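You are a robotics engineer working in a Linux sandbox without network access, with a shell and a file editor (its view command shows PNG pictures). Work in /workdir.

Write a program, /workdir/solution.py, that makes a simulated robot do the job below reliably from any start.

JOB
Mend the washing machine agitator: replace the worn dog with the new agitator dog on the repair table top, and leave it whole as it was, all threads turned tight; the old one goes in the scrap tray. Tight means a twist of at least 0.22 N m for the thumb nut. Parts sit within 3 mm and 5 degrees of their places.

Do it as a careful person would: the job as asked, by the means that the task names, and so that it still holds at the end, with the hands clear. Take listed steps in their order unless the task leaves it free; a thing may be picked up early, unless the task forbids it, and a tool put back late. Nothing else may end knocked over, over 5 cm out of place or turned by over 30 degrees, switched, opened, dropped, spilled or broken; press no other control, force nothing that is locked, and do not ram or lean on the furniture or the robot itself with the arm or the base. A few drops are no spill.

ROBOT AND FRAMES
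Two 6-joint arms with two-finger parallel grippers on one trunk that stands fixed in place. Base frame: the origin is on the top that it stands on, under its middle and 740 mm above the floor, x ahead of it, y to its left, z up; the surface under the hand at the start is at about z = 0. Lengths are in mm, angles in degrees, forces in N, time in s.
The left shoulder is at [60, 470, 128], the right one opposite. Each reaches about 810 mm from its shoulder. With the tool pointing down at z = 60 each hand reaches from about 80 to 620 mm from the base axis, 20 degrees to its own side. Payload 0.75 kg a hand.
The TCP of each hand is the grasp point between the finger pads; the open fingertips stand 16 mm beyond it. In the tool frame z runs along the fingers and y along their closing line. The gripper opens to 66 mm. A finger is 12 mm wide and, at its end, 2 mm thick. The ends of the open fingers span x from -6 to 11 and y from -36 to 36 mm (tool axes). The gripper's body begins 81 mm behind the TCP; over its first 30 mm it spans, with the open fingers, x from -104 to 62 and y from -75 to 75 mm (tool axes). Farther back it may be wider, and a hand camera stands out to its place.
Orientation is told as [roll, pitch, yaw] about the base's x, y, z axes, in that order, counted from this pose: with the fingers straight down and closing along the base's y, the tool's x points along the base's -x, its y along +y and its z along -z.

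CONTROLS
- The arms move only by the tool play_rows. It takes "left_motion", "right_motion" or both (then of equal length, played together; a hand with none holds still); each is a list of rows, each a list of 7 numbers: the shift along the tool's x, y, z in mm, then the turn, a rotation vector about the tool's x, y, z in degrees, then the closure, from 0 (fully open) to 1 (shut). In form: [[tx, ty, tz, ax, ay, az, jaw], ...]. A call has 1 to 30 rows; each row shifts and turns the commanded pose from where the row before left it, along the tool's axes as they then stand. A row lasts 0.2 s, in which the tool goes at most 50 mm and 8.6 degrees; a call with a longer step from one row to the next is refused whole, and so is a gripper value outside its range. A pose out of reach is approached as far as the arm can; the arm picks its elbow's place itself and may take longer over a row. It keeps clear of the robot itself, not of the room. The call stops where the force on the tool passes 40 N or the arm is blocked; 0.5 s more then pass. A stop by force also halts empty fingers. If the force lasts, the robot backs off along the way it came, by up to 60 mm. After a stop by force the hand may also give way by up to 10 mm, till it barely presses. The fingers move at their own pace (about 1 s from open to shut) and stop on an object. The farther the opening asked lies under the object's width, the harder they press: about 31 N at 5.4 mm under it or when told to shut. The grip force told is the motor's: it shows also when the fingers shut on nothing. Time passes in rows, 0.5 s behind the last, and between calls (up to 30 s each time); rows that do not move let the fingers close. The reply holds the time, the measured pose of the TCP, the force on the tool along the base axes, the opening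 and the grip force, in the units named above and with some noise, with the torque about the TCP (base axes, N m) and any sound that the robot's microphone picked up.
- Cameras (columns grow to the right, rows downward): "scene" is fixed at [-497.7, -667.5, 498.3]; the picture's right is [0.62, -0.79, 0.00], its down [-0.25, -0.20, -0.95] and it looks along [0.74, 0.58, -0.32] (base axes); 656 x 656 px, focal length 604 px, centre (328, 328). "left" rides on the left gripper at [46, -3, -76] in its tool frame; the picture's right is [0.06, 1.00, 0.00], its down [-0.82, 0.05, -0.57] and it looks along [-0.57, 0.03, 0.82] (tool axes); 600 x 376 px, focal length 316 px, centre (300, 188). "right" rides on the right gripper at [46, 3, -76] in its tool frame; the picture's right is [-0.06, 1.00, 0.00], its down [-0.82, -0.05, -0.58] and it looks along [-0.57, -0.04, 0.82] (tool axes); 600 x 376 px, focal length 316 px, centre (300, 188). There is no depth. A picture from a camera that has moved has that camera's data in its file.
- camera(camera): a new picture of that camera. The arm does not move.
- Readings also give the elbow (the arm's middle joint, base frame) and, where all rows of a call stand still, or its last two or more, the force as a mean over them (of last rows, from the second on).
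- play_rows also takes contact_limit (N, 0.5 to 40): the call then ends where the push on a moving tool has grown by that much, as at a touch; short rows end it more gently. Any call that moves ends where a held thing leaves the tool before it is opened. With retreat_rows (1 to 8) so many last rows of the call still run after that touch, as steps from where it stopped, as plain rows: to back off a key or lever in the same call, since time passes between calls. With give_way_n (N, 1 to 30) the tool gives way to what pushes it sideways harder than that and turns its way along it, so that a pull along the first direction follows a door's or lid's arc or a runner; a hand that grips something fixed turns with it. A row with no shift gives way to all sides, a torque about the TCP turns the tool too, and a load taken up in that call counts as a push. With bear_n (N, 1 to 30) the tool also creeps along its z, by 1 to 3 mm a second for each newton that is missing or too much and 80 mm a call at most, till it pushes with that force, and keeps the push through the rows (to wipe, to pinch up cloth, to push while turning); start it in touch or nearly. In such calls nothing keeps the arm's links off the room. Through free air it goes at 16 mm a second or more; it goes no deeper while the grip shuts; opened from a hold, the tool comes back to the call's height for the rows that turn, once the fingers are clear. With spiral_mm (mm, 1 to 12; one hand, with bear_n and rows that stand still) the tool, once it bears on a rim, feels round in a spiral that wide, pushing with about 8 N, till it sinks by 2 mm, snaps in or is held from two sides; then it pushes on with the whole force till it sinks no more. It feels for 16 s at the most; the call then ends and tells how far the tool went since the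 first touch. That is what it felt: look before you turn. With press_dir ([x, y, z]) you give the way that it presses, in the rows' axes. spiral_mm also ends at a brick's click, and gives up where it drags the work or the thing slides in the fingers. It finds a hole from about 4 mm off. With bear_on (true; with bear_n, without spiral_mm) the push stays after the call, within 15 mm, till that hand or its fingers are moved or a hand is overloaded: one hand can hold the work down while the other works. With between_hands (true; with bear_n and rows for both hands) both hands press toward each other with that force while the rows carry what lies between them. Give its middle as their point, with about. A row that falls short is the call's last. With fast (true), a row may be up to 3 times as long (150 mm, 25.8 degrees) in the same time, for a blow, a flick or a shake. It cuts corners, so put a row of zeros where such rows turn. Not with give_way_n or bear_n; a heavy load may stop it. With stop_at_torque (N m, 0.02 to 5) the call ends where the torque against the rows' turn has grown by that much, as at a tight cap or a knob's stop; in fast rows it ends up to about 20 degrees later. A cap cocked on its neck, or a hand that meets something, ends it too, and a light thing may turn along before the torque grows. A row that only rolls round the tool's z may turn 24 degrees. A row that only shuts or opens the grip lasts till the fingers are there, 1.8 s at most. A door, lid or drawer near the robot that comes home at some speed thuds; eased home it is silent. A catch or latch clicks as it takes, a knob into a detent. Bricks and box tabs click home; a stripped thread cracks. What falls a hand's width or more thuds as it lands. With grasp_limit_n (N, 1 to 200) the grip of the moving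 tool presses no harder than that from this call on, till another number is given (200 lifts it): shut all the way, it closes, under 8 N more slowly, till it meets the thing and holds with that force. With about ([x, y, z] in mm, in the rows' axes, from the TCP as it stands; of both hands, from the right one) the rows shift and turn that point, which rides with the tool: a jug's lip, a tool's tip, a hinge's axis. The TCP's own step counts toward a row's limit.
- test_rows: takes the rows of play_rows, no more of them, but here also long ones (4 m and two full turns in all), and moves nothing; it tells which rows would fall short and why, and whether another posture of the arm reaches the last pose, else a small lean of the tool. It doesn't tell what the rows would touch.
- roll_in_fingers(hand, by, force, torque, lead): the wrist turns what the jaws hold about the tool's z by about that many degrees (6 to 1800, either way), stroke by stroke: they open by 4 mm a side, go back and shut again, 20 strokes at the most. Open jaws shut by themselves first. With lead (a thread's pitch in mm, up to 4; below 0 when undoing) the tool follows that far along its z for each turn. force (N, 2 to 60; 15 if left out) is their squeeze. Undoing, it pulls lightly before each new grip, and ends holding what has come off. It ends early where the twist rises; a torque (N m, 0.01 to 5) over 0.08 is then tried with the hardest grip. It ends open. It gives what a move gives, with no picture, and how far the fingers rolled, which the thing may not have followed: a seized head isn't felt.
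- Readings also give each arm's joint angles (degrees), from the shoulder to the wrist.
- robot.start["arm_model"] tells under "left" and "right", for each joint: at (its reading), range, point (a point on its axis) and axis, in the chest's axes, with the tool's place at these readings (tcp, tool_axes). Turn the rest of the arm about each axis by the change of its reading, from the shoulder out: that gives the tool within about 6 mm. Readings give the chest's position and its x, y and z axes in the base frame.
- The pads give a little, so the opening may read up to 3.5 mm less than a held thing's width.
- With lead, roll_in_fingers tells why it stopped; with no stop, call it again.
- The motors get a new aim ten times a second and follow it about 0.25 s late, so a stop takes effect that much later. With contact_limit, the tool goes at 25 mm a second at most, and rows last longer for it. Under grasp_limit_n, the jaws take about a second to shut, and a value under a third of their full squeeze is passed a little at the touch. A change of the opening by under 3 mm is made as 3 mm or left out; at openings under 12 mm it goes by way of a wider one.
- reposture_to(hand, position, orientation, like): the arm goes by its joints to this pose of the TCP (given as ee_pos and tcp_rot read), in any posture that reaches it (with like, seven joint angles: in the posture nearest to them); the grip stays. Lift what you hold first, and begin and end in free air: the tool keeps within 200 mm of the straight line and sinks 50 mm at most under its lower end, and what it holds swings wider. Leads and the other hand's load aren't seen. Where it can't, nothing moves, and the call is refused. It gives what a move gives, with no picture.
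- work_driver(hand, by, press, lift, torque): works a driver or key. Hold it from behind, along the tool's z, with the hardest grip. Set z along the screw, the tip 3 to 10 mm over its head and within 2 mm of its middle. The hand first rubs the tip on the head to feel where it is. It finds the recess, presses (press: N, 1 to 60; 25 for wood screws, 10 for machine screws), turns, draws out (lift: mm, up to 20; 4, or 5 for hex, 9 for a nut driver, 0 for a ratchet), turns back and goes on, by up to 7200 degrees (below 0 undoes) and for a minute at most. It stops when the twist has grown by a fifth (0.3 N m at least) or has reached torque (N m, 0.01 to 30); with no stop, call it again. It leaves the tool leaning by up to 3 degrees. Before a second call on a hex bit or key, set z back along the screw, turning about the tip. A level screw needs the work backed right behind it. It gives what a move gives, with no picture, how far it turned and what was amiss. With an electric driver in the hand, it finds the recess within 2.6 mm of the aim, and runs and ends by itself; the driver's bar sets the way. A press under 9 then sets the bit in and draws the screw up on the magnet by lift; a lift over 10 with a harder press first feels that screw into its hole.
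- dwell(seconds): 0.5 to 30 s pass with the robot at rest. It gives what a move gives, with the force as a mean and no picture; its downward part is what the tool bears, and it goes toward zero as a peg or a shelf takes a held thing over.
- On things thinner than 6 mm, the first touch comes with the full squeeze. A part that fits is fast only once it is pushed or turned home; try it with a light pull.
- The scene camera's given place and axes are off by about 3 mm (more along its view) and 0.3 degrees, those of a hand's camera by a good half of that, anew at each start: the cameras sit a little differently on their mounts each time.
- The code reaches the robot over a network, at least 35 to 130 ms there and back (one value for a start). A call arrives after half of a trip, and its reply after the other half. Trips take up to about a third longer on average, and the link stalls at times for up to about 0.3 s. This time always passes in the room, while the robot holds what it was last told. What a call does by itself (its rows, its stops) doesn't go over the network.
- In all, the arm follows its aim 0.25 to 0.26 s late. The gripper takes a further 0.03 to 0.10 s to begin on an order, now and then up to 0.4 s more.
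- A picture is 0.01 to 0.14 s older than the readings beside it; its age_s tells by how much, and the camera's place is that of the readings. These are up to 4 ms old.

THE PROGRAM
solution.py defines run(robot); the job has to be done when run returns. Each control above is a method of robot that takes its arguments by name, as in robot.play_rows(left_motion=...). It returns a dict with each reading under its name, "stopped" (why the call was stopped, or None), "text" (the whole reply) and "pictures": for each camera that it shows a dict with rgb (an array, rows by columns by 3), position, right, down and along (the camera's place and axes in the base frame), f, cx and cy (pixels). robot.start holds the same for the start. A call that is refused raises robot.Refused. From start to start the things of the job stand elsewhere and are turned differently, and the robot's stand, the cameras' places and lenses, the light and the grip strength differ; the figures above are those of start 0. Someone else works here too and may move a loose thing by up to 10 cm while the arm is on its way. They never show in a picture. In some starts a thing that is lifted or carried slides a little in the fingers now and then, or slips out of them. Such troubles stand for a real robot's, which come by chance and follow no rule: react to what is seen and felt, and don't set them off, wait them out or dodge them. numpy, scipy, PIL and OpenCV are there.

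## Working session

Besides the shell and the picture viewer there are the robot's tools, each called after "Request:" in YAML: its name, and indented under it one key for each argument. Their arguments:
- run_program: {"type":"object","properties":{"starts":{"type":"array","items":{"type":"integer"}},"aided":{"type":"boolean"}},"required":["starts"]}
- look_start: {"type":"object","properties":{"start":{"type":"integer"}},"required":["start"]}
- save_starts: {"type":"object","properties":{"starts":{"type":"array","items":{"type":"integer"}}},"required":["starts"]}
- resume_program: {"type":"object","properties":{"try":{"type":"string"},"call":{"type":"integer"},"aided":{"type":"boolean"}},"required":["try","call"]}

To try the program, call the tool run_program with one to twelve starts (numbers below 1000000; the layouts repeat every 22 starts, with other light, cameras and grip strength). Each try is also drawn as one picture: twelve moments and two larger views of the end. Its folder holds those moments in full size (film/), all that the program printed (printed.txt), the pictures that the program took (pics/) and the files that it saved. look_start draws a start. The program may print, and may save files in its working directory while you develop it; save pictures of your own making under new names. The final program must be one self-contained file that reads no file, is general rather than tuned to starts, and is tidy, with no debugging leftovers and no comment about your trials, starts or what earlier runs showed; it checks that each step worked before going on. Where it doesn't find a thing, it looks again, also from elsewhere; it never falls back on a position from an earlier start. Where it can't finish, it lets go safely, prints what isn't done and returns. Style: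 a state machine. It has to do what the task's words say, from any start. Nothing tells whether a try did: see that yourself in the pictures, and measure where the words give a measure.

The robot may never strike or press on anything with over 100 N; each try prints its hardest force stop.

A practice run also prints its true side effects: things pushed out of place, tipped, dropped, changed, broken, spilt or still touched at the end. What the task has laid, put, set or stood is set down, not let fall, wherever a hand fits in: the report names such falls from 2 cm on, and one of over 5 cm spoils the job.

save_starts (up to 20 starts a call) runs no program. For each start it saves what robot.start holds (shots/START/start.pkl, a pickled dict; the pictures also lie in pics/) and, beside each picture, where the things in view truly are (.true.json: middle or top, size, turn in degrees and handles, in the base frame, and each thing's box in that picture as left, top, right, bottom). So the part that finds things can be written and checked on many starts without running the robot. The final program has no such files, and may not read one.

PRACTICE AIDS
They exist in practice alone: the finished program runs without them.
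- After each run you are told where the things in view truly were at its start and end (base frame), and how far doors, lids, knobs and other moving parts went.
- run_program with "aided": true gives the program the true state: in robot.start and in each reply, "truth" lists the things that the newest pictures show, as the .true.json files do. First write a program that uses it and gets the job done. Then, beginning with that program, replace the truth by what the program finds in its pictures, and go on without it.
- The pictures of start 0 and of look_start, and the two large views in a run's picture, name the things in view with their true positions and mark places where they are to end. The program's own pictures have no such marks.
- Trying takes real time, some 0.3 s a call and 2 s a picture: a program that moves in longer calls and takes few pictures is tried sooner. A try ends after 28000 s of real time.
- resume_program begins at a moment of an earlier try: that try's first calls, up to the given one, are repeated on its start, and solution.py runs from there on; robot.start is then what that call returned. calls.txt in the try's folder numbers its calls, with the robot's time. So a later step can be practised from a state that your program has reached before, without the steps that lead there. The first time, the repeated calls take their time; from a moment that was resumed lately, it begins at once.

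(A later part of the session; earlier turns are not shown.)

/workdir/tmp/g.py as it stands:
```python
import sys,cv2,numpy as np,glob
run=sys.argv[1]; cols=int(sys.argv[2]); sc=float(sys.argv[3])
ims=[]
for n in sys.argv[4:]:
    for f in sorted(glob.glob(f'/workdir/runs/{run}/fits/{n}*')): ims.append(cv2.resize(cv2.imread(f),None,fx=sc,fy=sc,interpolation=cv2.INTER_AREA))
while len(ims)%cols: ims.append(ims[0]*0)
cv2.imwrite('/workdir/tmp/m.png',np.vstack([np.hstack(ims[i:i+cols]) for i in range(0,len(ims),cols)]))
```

```bash
cd /workdir && grep "sight *new dog.* 18.0" runs/036_start4/out.txt | sed -E 's/ t[0-9]+ r[0-9]+\]/]/; s/ +/ /g' | cut -c1-420; grep -B3 "meet the robot" runs/0[23]*/out.txt | grep -o "q \[.*" | sort | uniq -c; grep -h "q \[" runs/03[356]_*/out.txt | awk -F'q \\[' '{split($2,a," "); if (a[3]+0>=150) print $0}' | sed -E 's/ t[0-9]+ r[0-9]+\]/]/; s/ +/ /g; s/miss \[[^]]*\]//' | cut -c1-110; python3 tmp/g.py 036_start15 2 0.55 163 ; grep -h "gauge *nut" runs/03[56]_*/out.txt | awk '{for(i=1;i<=NF;i++) if($i=="->"){h=$(i+1); s=$(i+3); t=$(i+4)}; split(t,a,/[,|]/); if (h!="None") printf "%.0f\n", h+s-a[3]; else print "None"}' | sort -n | uniq -c | tr '\n' ';'
```

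```text
[55] sight new dog (284.0,-448.0,0.0|-0.0,0.0) 18.0 1.0 -> True (283.2,-449.0,-0.5|82.7,0.0) T(276,-449,0|84,0) #22 e0.90 c0.88 all[0.55, 0.9, 0.45, 0.74]
[431] sight new dog (222.7,-433.4,0.0|-52.5,0.0) 18.0 1.0 -> True (231.9,-458.2,-0.4|-28.4,0.0) T(224,-460,0|132,180) #80 e0.66 c0.52 all[0.52, 0.51, 0.56, 0.56, 0.48, 0.62, 0.62, 0.53, 0.53, 0.54, 0.58, 0.53, 0.55, 0.57, 0.61, 0.6, 0.55, 0.45, 0.45, 0.6, 0.62, 0.5, 0.56, 0.62, 0.47, 0.41, 0.47, 0.46, 0.57, 0.56, 0.42, 0.59, 0.66, 0.56, 0.59, 0.49, 0.48, 0.6, 0.51, 0.58, 0.56, 0.49, 0.55, 0.57]
[597] sight new dog (189.0,-47.1,-3.3|121.6,0.0) 18.0 1.0 -> True (189.2,-47.6,-3.1|-59.1,0.0) T(185,-47,0|120,180) #113 e0.78 c0.87 all[0.68, 0.48, 0.78, 0.52]
[776] sight new dog (190.3,-48.0,-3.4|-57.9,0.0) 18.0 1.0 -> True (190.1,-47.0,-2.9|117.8,0.0) T(186,-47,0|121,180) #145 e0.86 c0.85 all[0.69, 0.5, 0.86, 0.55]
[941] sight new dog (190.1,-48.7,-3.3|-57.8,0.0) 18.0 1.0 -> True (189.9,-48.8,-3.0|-59.8,0.0) T(186,-48,0|121,180) #178 e0.81 c0.80 all[0.81, 0.51, 0.78, 0.49]
[1102] sight new dog (189.3,-47.0,-4.0|120.6,0.0) 18.0 1.0 -> True (190.5,-48.0,22.1|120.3,1.8) T(186,-47,0|120,180) #210 e0.84 c0.78 all[0.62, 0.57, 0.56, 0.5, 0.61, 0.58, 0.85, 0.85, 0.77, 0.59, 0.76, 0.76, 0.68, 0.62, 0.65, 0.62, 0.64, 0.72, 0.47, 0.74, 0.65, 0.59, 0.63, 0.62, 0.61, 0.54, 0.59, 0.59, 0.72, 0.66, 0.53, 0.65, 0.69, 0.62, 0.73, 0.73, 0.57, 0.58, 0.85, 0.84, 0.52, 0.64, 0.81, 0.82]
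      1 q [  1.   2.  81.  -9. 109. -42.]
      1 q [ -0. -24.  88.   1. 118.  -1.]
      1 q [ -1. -24.  89.  -1. 115.  -2.]
      1 q [ -32.  -18.  155.   46.   57. -123.]
      1 q [ -43.  -12.  156.   52.   63. -136.]
      1 q [ 41. -12. 156. -53.  65. 137.]
      1 q [ 51.  -6. 149. -45.  71. 140.]
      1 q [ 64.  -6. 148. -36.  70. -34.]
      1 q [ 66.  -9. 149. -37.  69. -34.]
      1 q [-65. -16. 118.  -1.  77. 155.]
[216] fly right (165.1,-599.4,54.6|24.5,0.8) ->  q [-51. -28. 150. -0. 58. -72.]
[589] fly right (162.9,-599.2,58.2|0.1,0.0) ->  q [-53. -29. 151. 1. 58. -50.]
[327] fly left (227.1,462.2,64.6|-35.6,0.1) ->  q [ -2. -29. 150. -2. 58. 35.]
[208] fly right (163.6,-326.7,53.7|-156.8,0.5) ->  q [ 57. -25. 150. -6. 52. -152.]
[448] fly right (19.4,-198.5,59.8|135.7,52.0) ->  q [ 69. -10. 157. 73. 45. -137.]
[368] fly right (230.2,-478.7,59.3|-91.0,0.0) ->  q [ -3. -26. 150. 2. 55. 90.]
[75] fly right (72.4,-248.7,79.5|-27.8,85.1) ->  q [ 30. 19. 151. 68. 89. -54.]
[217] fly right (46.4,-180.4,57.3|-122.3,58.0) ->  q [ 59. 0. 151. 83. 55. 121.]
[550] fly right (238.8,-338.9,53.6|82.3,57.4) ->  q [ -12. -8. 160. 71. 60. -151.]
[684] fly right (259.5,-491.9,61.6|-60.7,49.5) ->  q [ 41. -12. 156. -53. 65. 137.]
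[741] fly right (215.0,-471.5,61.8|-121.7,0.0) ->  q [ -1. -30. 151. 1. 59. 119.]
[249] fly right (263.1,-454.3,59.3|59.7,38.5) ->  q [ -32. -18. 155. 46. 57. -123.]
[439] fly right (231.9,-458.2,61.6|151.6,0.0) ->  q [ 3. -28. 150. 3. 60. -146.]
[442] fly right (232.3,-460.5,61.6|133.6,0.0) ->  q [ 2. -27. 150. 4. 59. -130.]
[268] fly right (45.8,-181.8,57.4|-123.0,58.5) ->  q [ 58. 0. 151. 83. 57. 121.]
      3 -0;     49 0;    117 1;     49 2;      6 3;      2 4;
```

View /workdir/tmp/m.png

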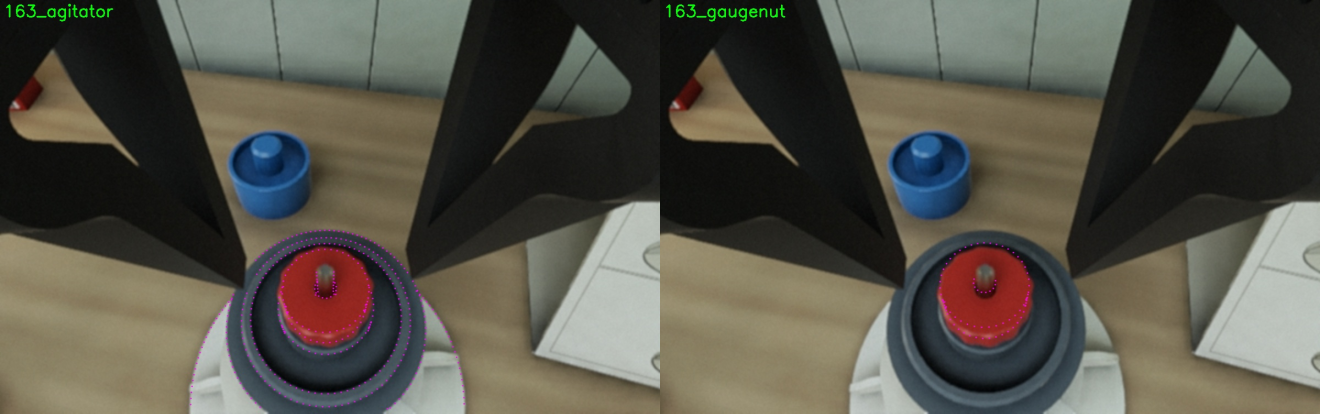

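```bash
cd /workdir; wc -l src/*.py; cat src/j_job.py
```

```text
  126 src/a_geometry.py
   43 src/b_kinematics.py
  143 src/c_shapes.py
  196 src/d_vision.py
  202 src/e_arm.py
   57 src/f_calibration.py
  416 src/g_room.py
  167 src/h_scout.py
  226 src/i_fitter.py
  223 src/j_job.py
 1799 total
# ---------------------------------------------------------------- the job

class State(enum.Enum):
    CALIBRATE = 'find the agitator'
    SURVEY = 'find the other things on the table'
    CUP_OFF = 'take off the cup'
    SLIDE_OUT = 'slide the agitator to where a hand can work on it'
    NUT_OFF = 'unscrew the nut'
    RETAINER_OFF = 'take off the retainer'
    SLEEVE_OFF = 'take off the sleeve'
    DOG_OUT = 'put the worn dog in the scrap tray'
    DOG_IN = 'set in the new dog'
    SLEEVE_ON = 'put on the sleeve'
    RETAINER_ON = 'put on the retainer'
    NUT_ON = 'screw the nut tight'
    CUP_ON = 'press on the cup'
    SLIDE_BACK = 'slide the agitator back'
    DONE = 'take the hands clear'


class Job(Fitter):
    """The state machine. After a mishap the things are found again, and the same state is entered afresh."""

    def __init__(self, robot):
        super().__init__(robot)
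        self.state, self.views, self.doubtful = State.CALIBRATE, [], []
        self.worker = self.home = self.workplace = None
        room = self.room
        self.machine = {  # state: what it does, and the next state
            State.CALIBRATE: (self.calibrate, State.SURVEY),
            State.SURVEY: (self.survey, State.CUP_OFF),
            State.CUP_OFF: (lambda: self.take_off(room.cup), State.SLIDE_OUT),
            State.SLIDE_OUT: (self.slide_out, State.NUT_OFF),
            State.NUT_OFF: (self.unscrew, State.RETAINER_OFF),
            State.RETAINER_OFF: (lambda: self.take_off(room.retainer), State.SLEEVE_OFF),
            State.SLEEVE_OFF: (lambda: self.take_off(room.sleeve), State.DOG_OUT),
            State.DOG_OUT: (self.scrap_dog, State.DOG_IN),
            State.DOG_IN: (lambda: self.put_on(room.new_dog), State.SLEEVE_ON),
            State.SLEEVE_ON: (lambda: self.put_on(room.sleeve), State.RETAINER_ON),
            State.RETAINER_ON: (lambda: self.put_on(room.retainer), State.NUT_ON),
            State.NUT_ON: (self.screw_on, State.CUP_ON),
            State.CUP_ON: (self.press_on, State.SLIDE_BACK),
            State.SLIDE_BACK: (lambda: self.slide(room.cup, self.home), State.DONE)}

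    def run(self):
        mishaps = collections.Counter()
        while self.state is not State.DONE and mishaps[self.state] < 6:
            action, following = self.machine[self.state]
            try:
                if self.doubtful:
                    self.recover()
                action()
                self.state = following
            except (Failure, self.arms[0].robot.Refused) as trouble:
                print(f'While trying to {self.state.value}: {trouble}.')
                mishaps[self.state] += 1
                missed = trouble.thing if isinstance(trouble, Lost) else self.agitator
                for thing in (*(arm.load for arm in self.arms), missed):
                    if self.worker and thing and thing not in self.doubtful:
                        self.doubtful.append(thing)
        self.withdraw()
        undone = [state.value for state in list(State)[list(State).index(self.state):-1]]
        print('Not done: ' + '; '.join(undone) + '.' if undone else 'The agitator is mended.')

    def withdraw(self):
        for step, arm in itertools.product((self.free, self.rest), self.arms):
            with contextlib.suppress(Failure, arm.robot.Refused):
                step(arm)

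    def recover(self):
        """Frees the hands, and finds again each thing whose place is in doubt."""
        for arm in self.arms:
            self.free(arm)
        while self.doubtful:
            thing = self.doubtful[-1]
            near = isinstance(thing, Part) and apart(self.room.place_of(thing), self.agitator.pose) < 45
            if not (near and self.mounted(thing)):
                self.locate(thing)
                self.stand_up(thing)
            self.doubtful.pop()

    def calibrate(self):
        views = [view for arm in self.arms for view in self.sweep(arm)]
        self.guess(self.agitator, CUP.at(self.room.cup.seat), views)
        self.calibration.stands.append(self.agitator.pose)
        self.learn(views)
        for view in views:
            view.place()
        self.room.note_table(views)
        self.guess(self.room.leaflet, LEAFLET, views)
        for arm in self.arms[::-1]:
            views += self.circle_agitator(arm, 4, 320)
        for view in views:
            view.place()
        self.views, self.home = views, self.agitator.pose

    def survey(self):
        room = self.room
        for thing in (room.leaflet, room.tray, room.new_dog):
            self.views += self.locate(thing, self.views)
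        room.note_clutter(self.views)
        self.worker, self.workplace = room.workplace(self.arms)
        self.views.clear()

    def take_off(self, part):
        """A part that has fallen on the way is also brought to its berth, or as near as a hand can."""
        def plan():
            return self.room.plan(self.arms, part, *self.room.parking(part, part.berth, 400))

        def astray():
            with contextlib.suppress(Blocked):
                return apart(plan().goal, part.pose) > 60

        if part in self.agitator.parts or self.room.in_lane(part, part.pose) or astray():
            self.put_aside(self.take(part, plan))

    def slide_out(self):
        """The hand that is to work there is calibrated once more, in the postures of that work."""
        arm, nut, home = self.worker, self.room.nut, self.calibration.stands[0]
        self.slide(nut, self.workplace)
        self.calibration.stands.append(upright(*self.agitator.pose[:2, 3]))
        arm.grip(WIDEST)
        self.circle_agitator(arm, 2, 260)
        for roll in (-140, -50, 50, 140):
            self.travel(arm, shift(z=90) @ self.agitator.pose @ nut.seat @ inv(self.nut_hold(arm, roll).hold))
            self.learn([arm.look()])
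        self.home = shift(*offset(self.calibration.stands[0], home)[:2]) @ self.home

    def unscrew(self):
        """Near the thread's end, a light pull after each stroke tells whether the nut has come off."""
        arm, nut = self.worker, self.room.nut
        if nut not in self.agitator.parts:
            self.take_off(nut)
            return
        self.approach(nut, lambda: self.nut_hold(arm, 150))
        for stroke in range(14):
            self.turn_nut(arm, -150 - arm.joints[5], 0 if stroke else 4)
            if (nut.seat[2, 3] > NUT_LOOSE - 0.3 or stroke > 7) and self.lift(arm):
                self.put_aside(arm)
                return
            self.regrip_nut(arm, 150)
        raise Failure('the nut does not come off')

    def face_pocket(self):
        """Turns the model of the carrier till its first pocket is the one that holds no new dog. The round parts are
        to come back as they stood."""
        arm, room, agitator = self.worker, self.room, self.agitator
        self.travel(arm, agitator.pose @ shift(z=NUT_DOWN + 60) @ inv(self.nut_hold(arm, 0).hold) @ shift(15))
        arm.grip(WIDEST)
        view = self.inspect(arm, agitator)
        yellow = [view.colour(NEW_DOG, pose[None], pose)[0] for pose in agitator.pose @ POCKETS]
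        agitator.pose = agitator.pose @ turn(2, 90 * np.argmin(yellow))
        if min(yellow) > 0 or not self.sight(view, agitator, agitator.pose, 6, turned=False):
            raise Lost(agitator, 'does not show which dog is to be changed')
        for part in (room.sleeve, room.retainer, room.cup):
            part.seat = upright(0, 0, part.seat[2, 3], -yaw_of(agitator.pose))

    def scrap_dog(self):
        room, dog = self.room, self.room.worn_dog
        if dog in self.agitator.parts:
            self.face_pocket()
        while room.support(dog) is not room.tray:
            arm = self.fetch(dog, room.scrap, room.tray)
            self.travel(arm, shift(z=55) @ room.hover(room.plan([arm], dog, *room.scrap(), room.tray).goal, arm.hold))
            self.inspect(arm, room.tray)
            self.set_down(arm, room.plan([arm], dog, *room.scrap(), room.tray).goal)

    def bring(self, part):
        """Measures the agitator while the hand is empty, then fetches the part."""
        arm = self.worker
        tool = self.agitator.pose @ part.seat @ inv(self.room.seating(arm, part).hold)
        self.travel(arm, shift(z=245 - tool[2, 3]) @ tool)
        self.inspect(arm, self.agitator)
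        return self.fetch(part, lambda: ((self.agitator.pose @ part.seat)[None], 0), self.agitator)

    def check_seat(self, arm, part, within):
        height = self.gauge(self.inspect(arm, self.agitator), part)
        if height is None or height > within:
            raise Lost(part, 'is not on its seat')

    def put_on(self, part):
        if part not in self.agitator.parts:
            if isinstance(part, Dog):
                self.face_pocket()
            arm = self.bring(part)
            self.insert(arm, part, 2.7)
            self.release(arm)
            self.check_seat(arm, part, 3)

    def screw_on(self):
        """When the nut is down the twist rises; the hand then bears on it, so that the base stays, and turns on."""
        arm, nut = self.worker, self.room.nut
        if nut in self.agitator.parts:
            self.approach(nut, lambda: self.nut_hold(arm, 0))
        else:
            nut.seat = shift(z=NUT_LOOSE)
            nut.seat = shift(z=NUT_LOOSE + self.insert(self.bring(nut), nut, 9))
        for _ in range(16):
            stopped = self.turn_nut(arm, 112 - arm.joints[5], 1.2, step=12, stop_at_torque=0.15)
            if stopped and nut.seat[2, 3] < NUT_DOWN + 2 and self.tighten_nut(arm):
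                nut.seat = shift(z=NUT_DOWN)
                self.release(arm)
                self.check_seat(arm, nut, 3)
                return
            self.regrip_nut(arm, -160)
        raise Failure('the nut does not get tight')

    def press_on(self):
        cup = self.room.cup
        for arm in self.arms:
            arm.heard.clear()
        if cup in self.agitator.parts:
            arm = self.approach(cup, lambda: self.room.seating(self.worker, cup))
        else:
            arm = self.bring(cup)
            self.insert(arm, cup, 9)
        self.press_cup(arm)
        self.release(arm)
        self.check_seat(arm, cup, 3 if 'snap' in arm.heard else 0.8)


def run(robot):
    Job(robot).run()
```

```bash
cd /workdir; cat src/g_room.py
```

```text
# ---------------------------------------------------------------- the things on the table

CLEAR_OF_STUD = 222.  # the height of a part's bottom when it is lifted off the agitator
HOVER = 35.  # how far above its aim a hand pauses to look
LEANS = np.unique(np.outer([-1, 1], [0, 15, 30, 40, 47, 53, 60, 75, 90, 110, 130]))
TABLE = lattice(np.arange(-60, 760, 20), span(700, 20), [0])


class Thing:
    """Its shape is what a camera sees, its bulk what an arm keeps away from. It has a pose while it is known to
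    stand on the table. It is sought at each of the yaws, or as it was turned, then fitted by each of its sides,
    give or take twirl. Its flanks are its poses when it has fallen over, first on its side."""

    sides, flanks = (0,), ()

    def __init__(self, name, shape, bulk, radius, yaws=None, twirl=0.):
        self.name, self.shape, self.bulk, self.radius, self.yaws, self.twirl = name, shape, bulk, radius, yaws, twirl
        self.pose = None


class Part(Thing):
    """The fingers open to opening, take it at the height grip and then read width. On the agitator its bottom lies
    at the height seat, give or take the play, and it meets nothing above the height gate."""

    play, likeness = shifts(0, 1, 9, 0.25), 0.4

    def __init__(self, name, shape, radius, height, grip, width, opening, seat, gate):
        super().__init__(name, shape, Shape(rings=[(0, radius, 0, height)]), radius)
        self.grip, self.width, self.opening, self.seat, self.gate = grip, width, opening, shift(z=seat), gate
        self.hull = np.vstack([[0, 0, 0], circle(radius, 0, 30)[::2, :3], circle(radius, 0.7 * height, 30)[::2, :3]])
        self.grasps, self.skews = np.arange(0, 360, 30), np.zeros(12)
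        self.seated_holds, self.berth = self.holds(self.grasps), None
        self.flanks = ([shift(z=radius) @ turn(1, 90) @ shift(z=-height / 2)] * (height > radius)
                       + [shift(z=height) @ turn(1, 180)] * (radius < 20))

    def holds(self, yaws, leans=(0,)):
        """Its poses in the frame of a tool that grips it at these yaws and leans."""
        yaw, lean = lattice(yaws, leans).T
        height = self.grip - 9 + 3 * np.sin(np.radians(2 * abs(lean))).clip(0)
        return inv(shift(z=height) @ turn(2, yaw) @ turn(1, lean) @ DOWN @ shift(z=-9))

    def loose_holds(self, pose):
        """All holds by which it may be taken up from the pose, and what speaks against each. Fallen over, it is taken
        high enough to spare the table; a big part leaves the fingers no room beyond 75 degrees."""
        leans = LEANS[(abs(LEANS) <= 75) | (self.radius < 20)]
        holds = self.holds(self.grasps + self.skews, leans)
        lack = (13 - (pose @ inv(holds) @ shift(z=9))[:, 2, 3]).clip(0) * lies(pose)
        return holds @ inv(pose) @ shift(z=-lack) @ pose, np.repeat(abs(self.skews) / 4, len(leans))


class Dog(Part):
    """In its pocket it is held upright with the camera outside, or leaning out with the camera inside. Off the table
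    it may be taken somewhat askew, if need be."""

    play = shifts(1.5, 0.5)

    def __init__(self, name, shape, sides, likeness):
        super().__init__(name, shape, radius=12, height=22, grip=27, width=17.3, opening=32, seat=112, gate=121)
        self.sides, self.likeness, self.seat, self.twirl = sides, likeness, POCKETS[0], 45
        self.grasps, self.skews = lattice(np.arange(0, 360, 90), [0, -17, 17]).T
        self.flanks[:1] = shift(z=9) @ turn(1, 90) @ turn(2, sides) @ shift(z=-11)
        self.seated_holds = np.vstack([self.holds([180]), self.holds([0], [30])])


class Agitator:
    """The base, turned as its carrier is, with the parts that are on it."""

    name, radius, yaws, sides, flanks = 'agitator', 110, None, (0,), ()

    def __init__(self, *parts):
        self.parts, self.pose = list(parts), None

    def has(self, name):
        return any(part.name == name for part in self.parts)

    def without(self, *left_out):
        """What shows of it, but for the dog that is changed; the sleeve hides the carrier, and the cup the nut."""
        hidden = ['new dog', 'worn dog'] + ['nut'] * self.has('cup')
        shown = [part.shape.at(part.seat) for part in self.parts if part not in left_out and part.name not in hidden]
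        return sum(shown, BASE + (STUD if self.has('sleeve') else CARRIER))

    @property
    def shape(self):
        return self.without()

    @property
    def bulk(self):
        base = Shape(rings=[(0, 110, 0, 22), (0, 88, 0, 42), (0, 62, 0, 60), (0, 42, 0, 134), (0, 25, 0, 210)])
        return sum((part.bulk.at(part.seat) for part in self.parts), base)

    @property
    def twirl(self):
        return 0 if self.has('sleeve') else 45


Move = collections.namedtuple('Move', 'effort arm hold goal')


class Room:
    """What is known of the things on the table, and where that lets the arms go."""

    def __init__(self):
        self.cup = Part('cup', CUP, radius=42, height=73, grip=71, width=28, opening=54, seat=161, gate=185)
        self.nut = Part('nut', NUT, radius=17, height=18, grip=20, width=32.5, opening=48, seat=176, gate=213)
        self.retainer = Part('retainer', RETAINER, radius=45, height=20, grip=24, width=38.4, opening=51, seat=156,
                             gate=213)
        self.sleeve = Part('sleeve', SLEEVE, radius=62, height=96, grip=99, width=46.2, opening=66, seat=60, gate=140)
        self.worn_dog = Dog('worn dog', WORN_DOG, sides=(0, 90), likeness=0.4)
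        self.new_dog = Dog('new dog', NEW_DOG, sides=(0, 90, 180, 270), likeness=0.65)
        self.agitator = Agitator(self.worn_dog, self.sleeve, self.retainer, self.nut, self.cup)
        self.tray = Thing('scrap tray', TRAY, block((-65, 65), (-50, 50), 0, 22), 65, range(0, 180, 30), 23)
        self.leaflet = Thing('leaflet', LEAFLET, LEAFLET, 210, range(-120, -59, 10), 8)
        self.clutter = TABLE[:1]  # the points of the table that were not seen to be bare
        self.table, self.wall = TABLE, 560.  # the points of the table, and how far ahead the wall behind it stands
        self.lane = None  # the poses through which the agitator is slid

    @staticmethod
    def bare(views):
        return np.max([view.sample(view.tone(WOOD), view.pixels(TABLE)[None])[0] for view in views], 0) > 0.1

    def note_table(self, views):
        """The table ends where hardly any wood is seen."""
        inside, bare = np.ones(len(TABLE), bool), self.bare(views)
        for along in TABLE.T[:2]:
            lines, counts = np.unique(along[bare], return_counts=True)
            lines = lines[counts > counts.max() / 4]
            inside &= (along >= lines.min()) & (along <= lines.max())
        self.table, self.wall = TABLE[inside], TABLE[inside, 0].max() - 10

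    def note_clutter(self, views):
        self.clutter = TABLE[~self.bare(views) & (apart(shift(*TABLE.T), self.agitator.pose) > 150)]

    def standing(self, *ignored):
        things = (self.agitator, self.tray, self.leaflet, self.cup, self.nut, self.retainer, self.sleeve,
                  self.worn_dog, self.new_dog)
        return [thing for thing in things if thing.pose is not None and thing not in ignored]

    def place_of(self, part):
        return self.agitator.pose @ part.seat if part in self.agitator.parts else part.pose

    def blockers(self, view, *ignored):
        """The shapes that may hide something from the view, with their poses."""
        load = [(view.arm.load.shape, view.tool @ view.arm.hold)] if view.arm.load else []
        return FIXTURES + load + [(thing.shape, thing.pose) for thing in self.standing(*ignored)]

    def distance(self, points, *ignored):
        bulks = FIXTURES + [(thing.bulk, thing.pose) for thing in self.standing(*ignored)]
        return np.min([self.wall - points[..., 0], *(bulk.distance(carry(inv(at), points)) for bulk, at in bulks)], 0)

    def clearance(self, arm, joints, gap, *ignored, load=None, low=1.):
        """How near each posture comes to anything. The height of the fingers' ends counts low times over."""
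        middles, radii = arm.balls(joints, gap, load)
        table = (middles[..., 2] - radii) * np.where(radii < 15, low, 1) + 5 * (radii > 0)
        return np.minimum(self.distance(middles, *ignored) - radii, table).min(-1)

    def effort(self, arm, tools, gap, *ignored):
        """How awkward each pose of the tool is; infinite where the arm cannot take it."""
        joints = arm.solve(tools)
        leeway = arm.leeway(joints)
        room = np.zeros(leeway.shape)
        room[leeway > 0] = self.clearance(arm, joints[leeway > 0], gap, *ignored, low=8)
        effort = (3 * ramp(leeway, 14, 0) ** 2 + 10 * ramp(room, 45, 5) ** 2 + abs(joints[..., 5]) / 600
                  + (180 - tilt_of(tools)) / 20 + 3 * ramp(tilt_of(tools), 150, 125) ** 2)
        return np.where(room > 5, effort, np.inf)

    @staticmethod
    def hover(pose, hold):
        """Where the tool waits above a pose of a part: on the agitator, clear of the stud."""
        height = pose[..., 2, 3] * ~lies(pose)
        return shift(z=np.maximum(HOVER, (CLEAR_OF_STUD - height) * (height > 45))) @ pose @ inv(hold)

    def handling(self, arm, part, poses, holds, *ignored):
        """For each pose of the part and each hold, the effort of taking it up or setting it down there."""
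        poses = poses[:, None]
        return np.maximum(*(self.effort(arm, tools, part.opening, part, *ignored)
                            for tools in (poses @ inv(holds), self.hover(poses, holds))))

    def headroom(self, arm):
        """How far the hand has to rise to get clear of things."""
        heights = np.arange(0, 210, 10)
        joints = arm.solve(shift(z=heights) @ arm.pose)
        room = self.clearance(arm, joints, arm.gap, load=arm.load).clip(None, 20)
        return heights[np.where(arm.leeway(joints) > 0, room, -np.inf).argmax()]

    def spots(self, part, step=25):
        """Bare places on the table for the part, and how cramped each is."""
        places = lattice(np.arange(40, 520, step), span(610, step), [0])
        room = np.minimum(self.distance(places, part), cKDTree(self.clutter).query(places)[0]) - part.radius
        poses = shift(*places[room > 16].T)[:, None] @ turn(2, np.arange(0, 360, 60))
        return poses.reshape(-1, 4, 4), np.repeat(4 * ramp(room[room > 16], 70, 16) ** 2, 6)

    def parking(self, part, near, count=None):
        """So many of the best spots for the part to wait on, and their costs."""
        spots, cramped = self.spots(part)
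        costs = cramped / 4 + apart(spots, near) / 20 + 40 * self.in_lane(part, spots)
        best = np.argsort(costs)[:count]
        return spots[best], costs[best]

    def in_lane(self, part, poses):
        """Whether the agitator would meet the part there; only the cup is off while it is slid."""
        gaps = apart(poses[..., None, :, :], self.lane).min(-1) - self.agitator.radius - part.radius
        return (gaps < 25) & (part is self.cup)

    def plan(self, arms, part, goals, costs=0., within=None):
        """The next move that brings the part to one of the goals within the tray or the agitator, or on the table;
        where no hand can do it in one, a move to a spot on the way. A hand that holds the part goes on with it."""
        on_stud, moves, ways = part in self.agitator.parts and part is not self.cup, [], []
        for arm in arms:
            if arm.load is part:
                holds, take = arm.hold[None], np.zeros(1)
            elif any(other.load is part for other in arms):
                continue
            else:
                holds, take = (part.seated_holds, 0) if on_stud else part.loose_holds(self.place_of(part))
                take = take + self.handling(arm, part, self.place_of(part)[None], holds, self.support(part))[0]
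            holds, take = holds[take < np.inf], take[take < np.inf]
            if len(holds):
                ways.append((arm, holds, take))
                effort = take + self.finish(arm, part, goals, holds, within) + np.reshape(costs, (-1, 1))
                moves.append(cheapest(effort, arm, holds, goals))
        if within and all(move.effort > 9 for move in moves):
            spots, onward = self.spots(part, 45)
            every = part.holds(np.unique(part.grasps), span(30, 30))
            onward = onward + apart(spots, goals[0]) / 200
            onward = onward + np.min([(self.handling(arm, part, spots, every)
                                       + self.finish(arm, part, goals, every, within).min(0)).min(1)
                                      for arm in arms], 0)
            spots, onward = spots[onward < np.inf], onward[onward < np.inf]
            for arm, holds, take in ways:
                effort = take + self.handling(arm, part, spots, holds) + onward[:, None] + 5
                moves.append(cheapest(effort, arm, holds, spots))
        return best_of(moves, f'no hand can bring the {part.name} to its place')

    def righting(self, arms, part):
        """The goals for a part that has fallen over, and their costs: upright, or else handily on its side."""
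        spots, costs = self.spots(part, 45)
        costs += apart(spots, part.pose) / 100
        lying, holds = spots @ part.flanks[0], part.holds([0, 180], (-47, 47))
        onward = costs + 12 + np.min([self.handling(arm, part, lying, holds).min(1) for arm in arms], 0)
        best, rolls = np.argsort(onward)[:200], turn(2, np.unique(part.grasps))
        lying = (lying[best, None] @ rolls).reshape(-1, 4, 4)
        return np.vstack([spots, lying]), np.r_[costs, np.repeat(onward[best], len(rolls))]

    def support(self, part):
        """What the part stands in."""
        if part in self.agitator.parts:
            return self.agitator
        return self.tray if apart(part.pose, self.tray.pose) < 50 else None

    def finish(self, arm, part, goals, holds, within):
        """The effort of each goal with each hold; on the agitator only holds like the part's seated ones will do."""
        effort = self.handling(arm, part, goals, holds, within)
        if within is self.agitator:
            axes = np.einsum('hij,sij->hs', holds[:, :3, :3], part.seated_holds[:, :3, :3])
            effort[:, axes.max(1) < 1 + 2 * np.cos(np.radians(14))] = np.inf
        return effort

    def seating(self, arm, part):
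        """The easiest way for the arm to hold the part on its seat."""
        goals = (self.agitator.pose @ part.seat)[None]
        effort = self.handling(arm, part, goals, part.seated_holds, self.agitator)
        return best_of([cheapest(effort, arm, part.seated_holds, goals)], f'no hand can reach the {part.name}')

    def track(self, goal):
        """The poses of the agitator on its straight way to the goal."""
        start = self.agitator.pose
        return nudge(start, np.linspace(0, 1, 7)[:, None] * offset(goal, start) * [1, 1, 0, 0, 0, 0])

    def hauling(self, arms, part, goal):
        """The best way to slide the agitator by the part straight to the goal."""
        poses, holds = self.track(goal) @ part.seat, part.holds(np.arange(0, 360, 15), span(40, 10))
        return best_of([cheapest(self.handling(arm, part, poses, holds, self.agitator).max(0, keepdims=True), arm,
                                 holds, [goal]) for arm in arms], 'no hand can slide the agitator')

    def workplace(self, arms):
        """The arm that is to work on the agitator, and where that should stand for it. The parts get their berths."""
        home, options = self.agitator.pose, []
        for arm in arms:
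            poses = nudge(home, shifts(280, 10))
            poses = poses[self.distance(poses[:, :3, 3], self.agitator) > self.agitator.radius + 16]
            effort = self.handling(arm, self.sleeve, poses @ self.sleeve.seat, self.sleeve.holds(span(120, 120)),
                                   self.agitator).min(1) + apart(poses, home) / 70 + (apart(poses, home) > 0)
            poses, effort = poses[effort < np.inf], effort[effort < np.inf]
            # All round the stud the hand must have room, and but for the wrist's roll reach the pockets.
            pockets = turn(2, np.arange(0, 360, 30)) @ POCKETS[0] @ inv(self.worn_dog.seated_holds[0])
            joints = arm.solve(poses[:, None] @ pockets)
            leeway = arm.leeway(joints * [1, 1, 1, 1, 1, 0]).min(1)
            room = self.clearance(arm, joints, self.nut.opening, self.agitator).min(1)
            effort += 4 * ramp(leeway, 8, 0) ** 2 + 6 * ramp(room, 45, 10) ** 2
            options += [(effort[i], arm, poses[i]) for i in np.flatnonzero((leeway > 1) & (room > 10))]
        tried, plans = [], []
        for effort, arm, pose in sorted(options, key=lambda option: option[0]):
            if len(plans) < 4 and len(tried) < 20 and all(apart(pose, other) > 35 for other in tried):
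                tried.append(pose)
                room = self.distance(self.track(pose)[:, :3, 3], self.agitator) - self.agitator.radius
                if room.min() < min(12, room[0] - 1):
                    continue
                with contextlib.suppress(Blocked):
                    effort += sum(self.hauling(arms, part, pose).effort for part in (self.nut, self.cup)) / 2
                    carrying, berths = self.rehearse(arms, arm, pose)
                    plans.append((effort + 6 * ramp(room[1:].min(), 60, 10) ** 2 + carrying / 3, arm, pose, berths))
        if not plans:
            raise Failure('there is no place where a hand can work on the agitator')
        _, arm, pose, berths = min(plans, key=lambda plan: plan[0])
        self.lane = self.track(pose)
        for part in self.agitator.parts:
            part.berth = berths.get(part.name)
        return arm, pose

    def rehearse(self, arms, worker, pose):
        """The effort of all the carrying if the agitator stood at the pose, and the parts' berths. The biggest part
        chooses first; the middle of the table stays free for passing things from hand to hand. The cup comes off
        before the agitator is slid, so it must wait out of the way."""
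        room, effort, berths = copy.deepcopy(self), 0., {}
        room.lane = self.track(pose)
        for part in (room.sleeve, room.retainer, room.nut, room.cup):
            room.agitator.pose = room.lane[0 if part is room.cup else -1]
            spots, costs = room.spots(part)
            costs += (3 * ramp(abs(spots[:, 1, 3]), 240, 80) + 4 * ramp(apart(spots, room.new_dog.pose), 170, 70)
                      + apart(spots, pose) / 300)
            if part is room.cup:
                costs += np.minimum(room.handling(worker, part, spots, part.seated_holds[::3]).min(1), 10)
                costs[room.in_lane(part, spots)] = np.inf
            move = room.plan(arms if part is room.cup else [worker], part, spots[costs < np.inf], costs[costs < np.inf])
            room.agitator.parts.remove(part)
            part.pose, berths[part.name], effort = move.goal, move.goal, effort + move.effort
        room.agitator.pose = pose
        effort += room.plan(arms, room.worn_dog, *room.scrap(), room.tray).effort
        return effort + room.plan(arms, room.new_dog, pose @ POCKETS, 0, room.agitator).effort, berths

    def seek(self, thing, shape, views):
        """All places for the thing, and how well the colours there agree with the shape's in the views."""
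        step = np.clip(thing.radius / 4, 8, 20)
        places = lattice(np.arange(-60, self.wall, step), span(700, step), [0])
        places = places[cKDTree(self.table).query(places)[0] < 50]
        places = places[self.distance(places, thing) > min(thing.radius / 2, 30)]
        yaws = thing.yaws or [0 if thing.pose is None else yaw_of(thing.pose)]
        middles, scores = places + [0, 0, shape.skin[:, 2].mean()], np.zeros((len(places), len(yaws)))
        poses = shift(*places.T)[:, None] @ turn(2, yaws)
        for view in views:
            eye = view.pose[:3, 3]
            behind = eye + (middles - eye) * eye[2] / (eye[2] - middles[:, 2:])
            seen = view.open_to(behind, shift(), self.blockers(view, thing))
            seen &= norm(view.pixels(middles) - view.centre, axis=1) < 450
            scores[seen] += view.colour(shape, poses[seen].reshape(-1, 4, 4)).clip(0).reshape(-1, len(yaws))
        return poses.reshape(-1, 4, 4), scores.ravel()

    def scrap(self):
        places = lattice([-20, 0, 20], [0], [4], np.arange(0, 360, 30))
        return self.tray.pose @ upright(*places.T), abs(places[:, 0]) / 20

    def vantage(self, arm, thing, point, distances, tried, lowest=110., aim=17.):
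        """The effort and pose of the tool for a good look at the point, unlike those from the postures tried."""
        yaw, lean, distance = lattice(np.arange(0, 360, 20), span(45, 15), distances).T
        sight = arm.eye[:3, 3] + distance[:, None] * turn(1, -aim)[:3, 2]
        tools = shift(*point) @ turn(2, yaw) @ turn(1, lean) @ DOWN @ shift(*-sight.T)
        joints, eyes = arm.solve(tools), (tools @ arm.eye)[:, None, :3, 3]
        effort = self.effort(arm, tools, WIDEST) + distance / 100 + 5 * ramp(abs(joints[:, 3]), 35, 60)
        effort += 10 * (self.distance(point + (eyes - point) * np.linspace(0.1, 1, 16)[:, None], thing).min(1) < 5)
        for other in tried:
            effort += 8 * ramp(norm((joints - other) * [1, 1, 1, 1.5, 1.5, 0.5], axis=1), 80, 0)
        effort = np.where((tools[:, 2, 3] > lowest) & (effort < np.inf), effort, np.inf)
        return effort.min(), tools[effort.argmin()]

    def route(self, arm, goal):
        """The legs of a way to the goal: straight there if that is clear, else up or in, across, and down."""
        def detours(pose):
            out = pose[:2, 3] - arm.shoulder[:2, 3]
            straight = shift(*pose[:3, 3]) @ turn(2, yaw_of(pose)) @ DOWN
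            for height, radius in lattice([0, 160, 270, 315, 350, 400], [900, 420, 320, 220]):
                step = [*out * (min(radius / norm(out), 1) - 1), max(height - pose[2, 3], 0)]
                if any(step):
                    yield shift(*step) @ (pose if radius > 500 else straight)

        def safety(legs):
            path = np.vstack([arm.joints, *legs])
            if arm.leeway(path).min() < min(0, *arm.leeway(path[[0, -1]]) - 0.5):
                return -np.inf
            path = np.linspace(path[:-1], path[1:], 2).reshape(-1, 6)
            path = np.vstack([path, (path[:len(path) // 2] + path[len(path) // 2:]) / 2])
            places = arm.tool(path)[:, :3, 3]
            ends = np.minimum(*(norm(places - pose[:3, 3], axis=1) for pose in (start, goal)))
            room = self.clearance(arm, path, arm.gap, load=arm.load)
            return min((room + np.maximum(28 - 0.15 * ends, 0)).min(), 30)

        start = arm.pose
        if safety([arm.arc(start, goal)]) >= 30:
            return [arm.arc(start, goal)]
        ups = [(start, [])] + [(via, [arm.line(start, via)]) for via in detours(start)]
        downs = [(goal, [])] + [(via, [arm.line(via, goal)]) for via in detours(goal)]
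        ups, downs = ([(via, legs) for via, legs in ends if not legs or arm.leeway(legs[0]).min() > -1]
                      for ends in (ups, downs))
        ways = sorted((up + [arm.arc(top, far)] + down for top, up in ups for far, down in downs),
                      key=lambda legs: sum(map(len, legs)) + 2 * len(legs))
        best = (12, None)
        for legs in ways:
            best = max(best, (safety(legs), legs), key=lambda way: way[0])
            if best[0] >= 30:
                break
        if not best[1]:
            raise Blocked(f'there is no clear way for the {arm.side} arm')
        return best[1]


def cheapest(efforts, arm, holds, goals):
    """The move of least effort, from a table of goals by holds."""
    if not efforts.size:
        return Move(np.inf, arm, None, None)
    goal, hold = np.unravel_index(efforts.argmin(), efforts.shape)
    return Move(efforts[goal, hold], arm, holds[hold], goals[goal])


def best_of(moves, trouble):
    if all(move.effort == np.inf for move in moves):
        raise Blocked(trouble)
    return min(moves, key=lambda move: move.effort)
```

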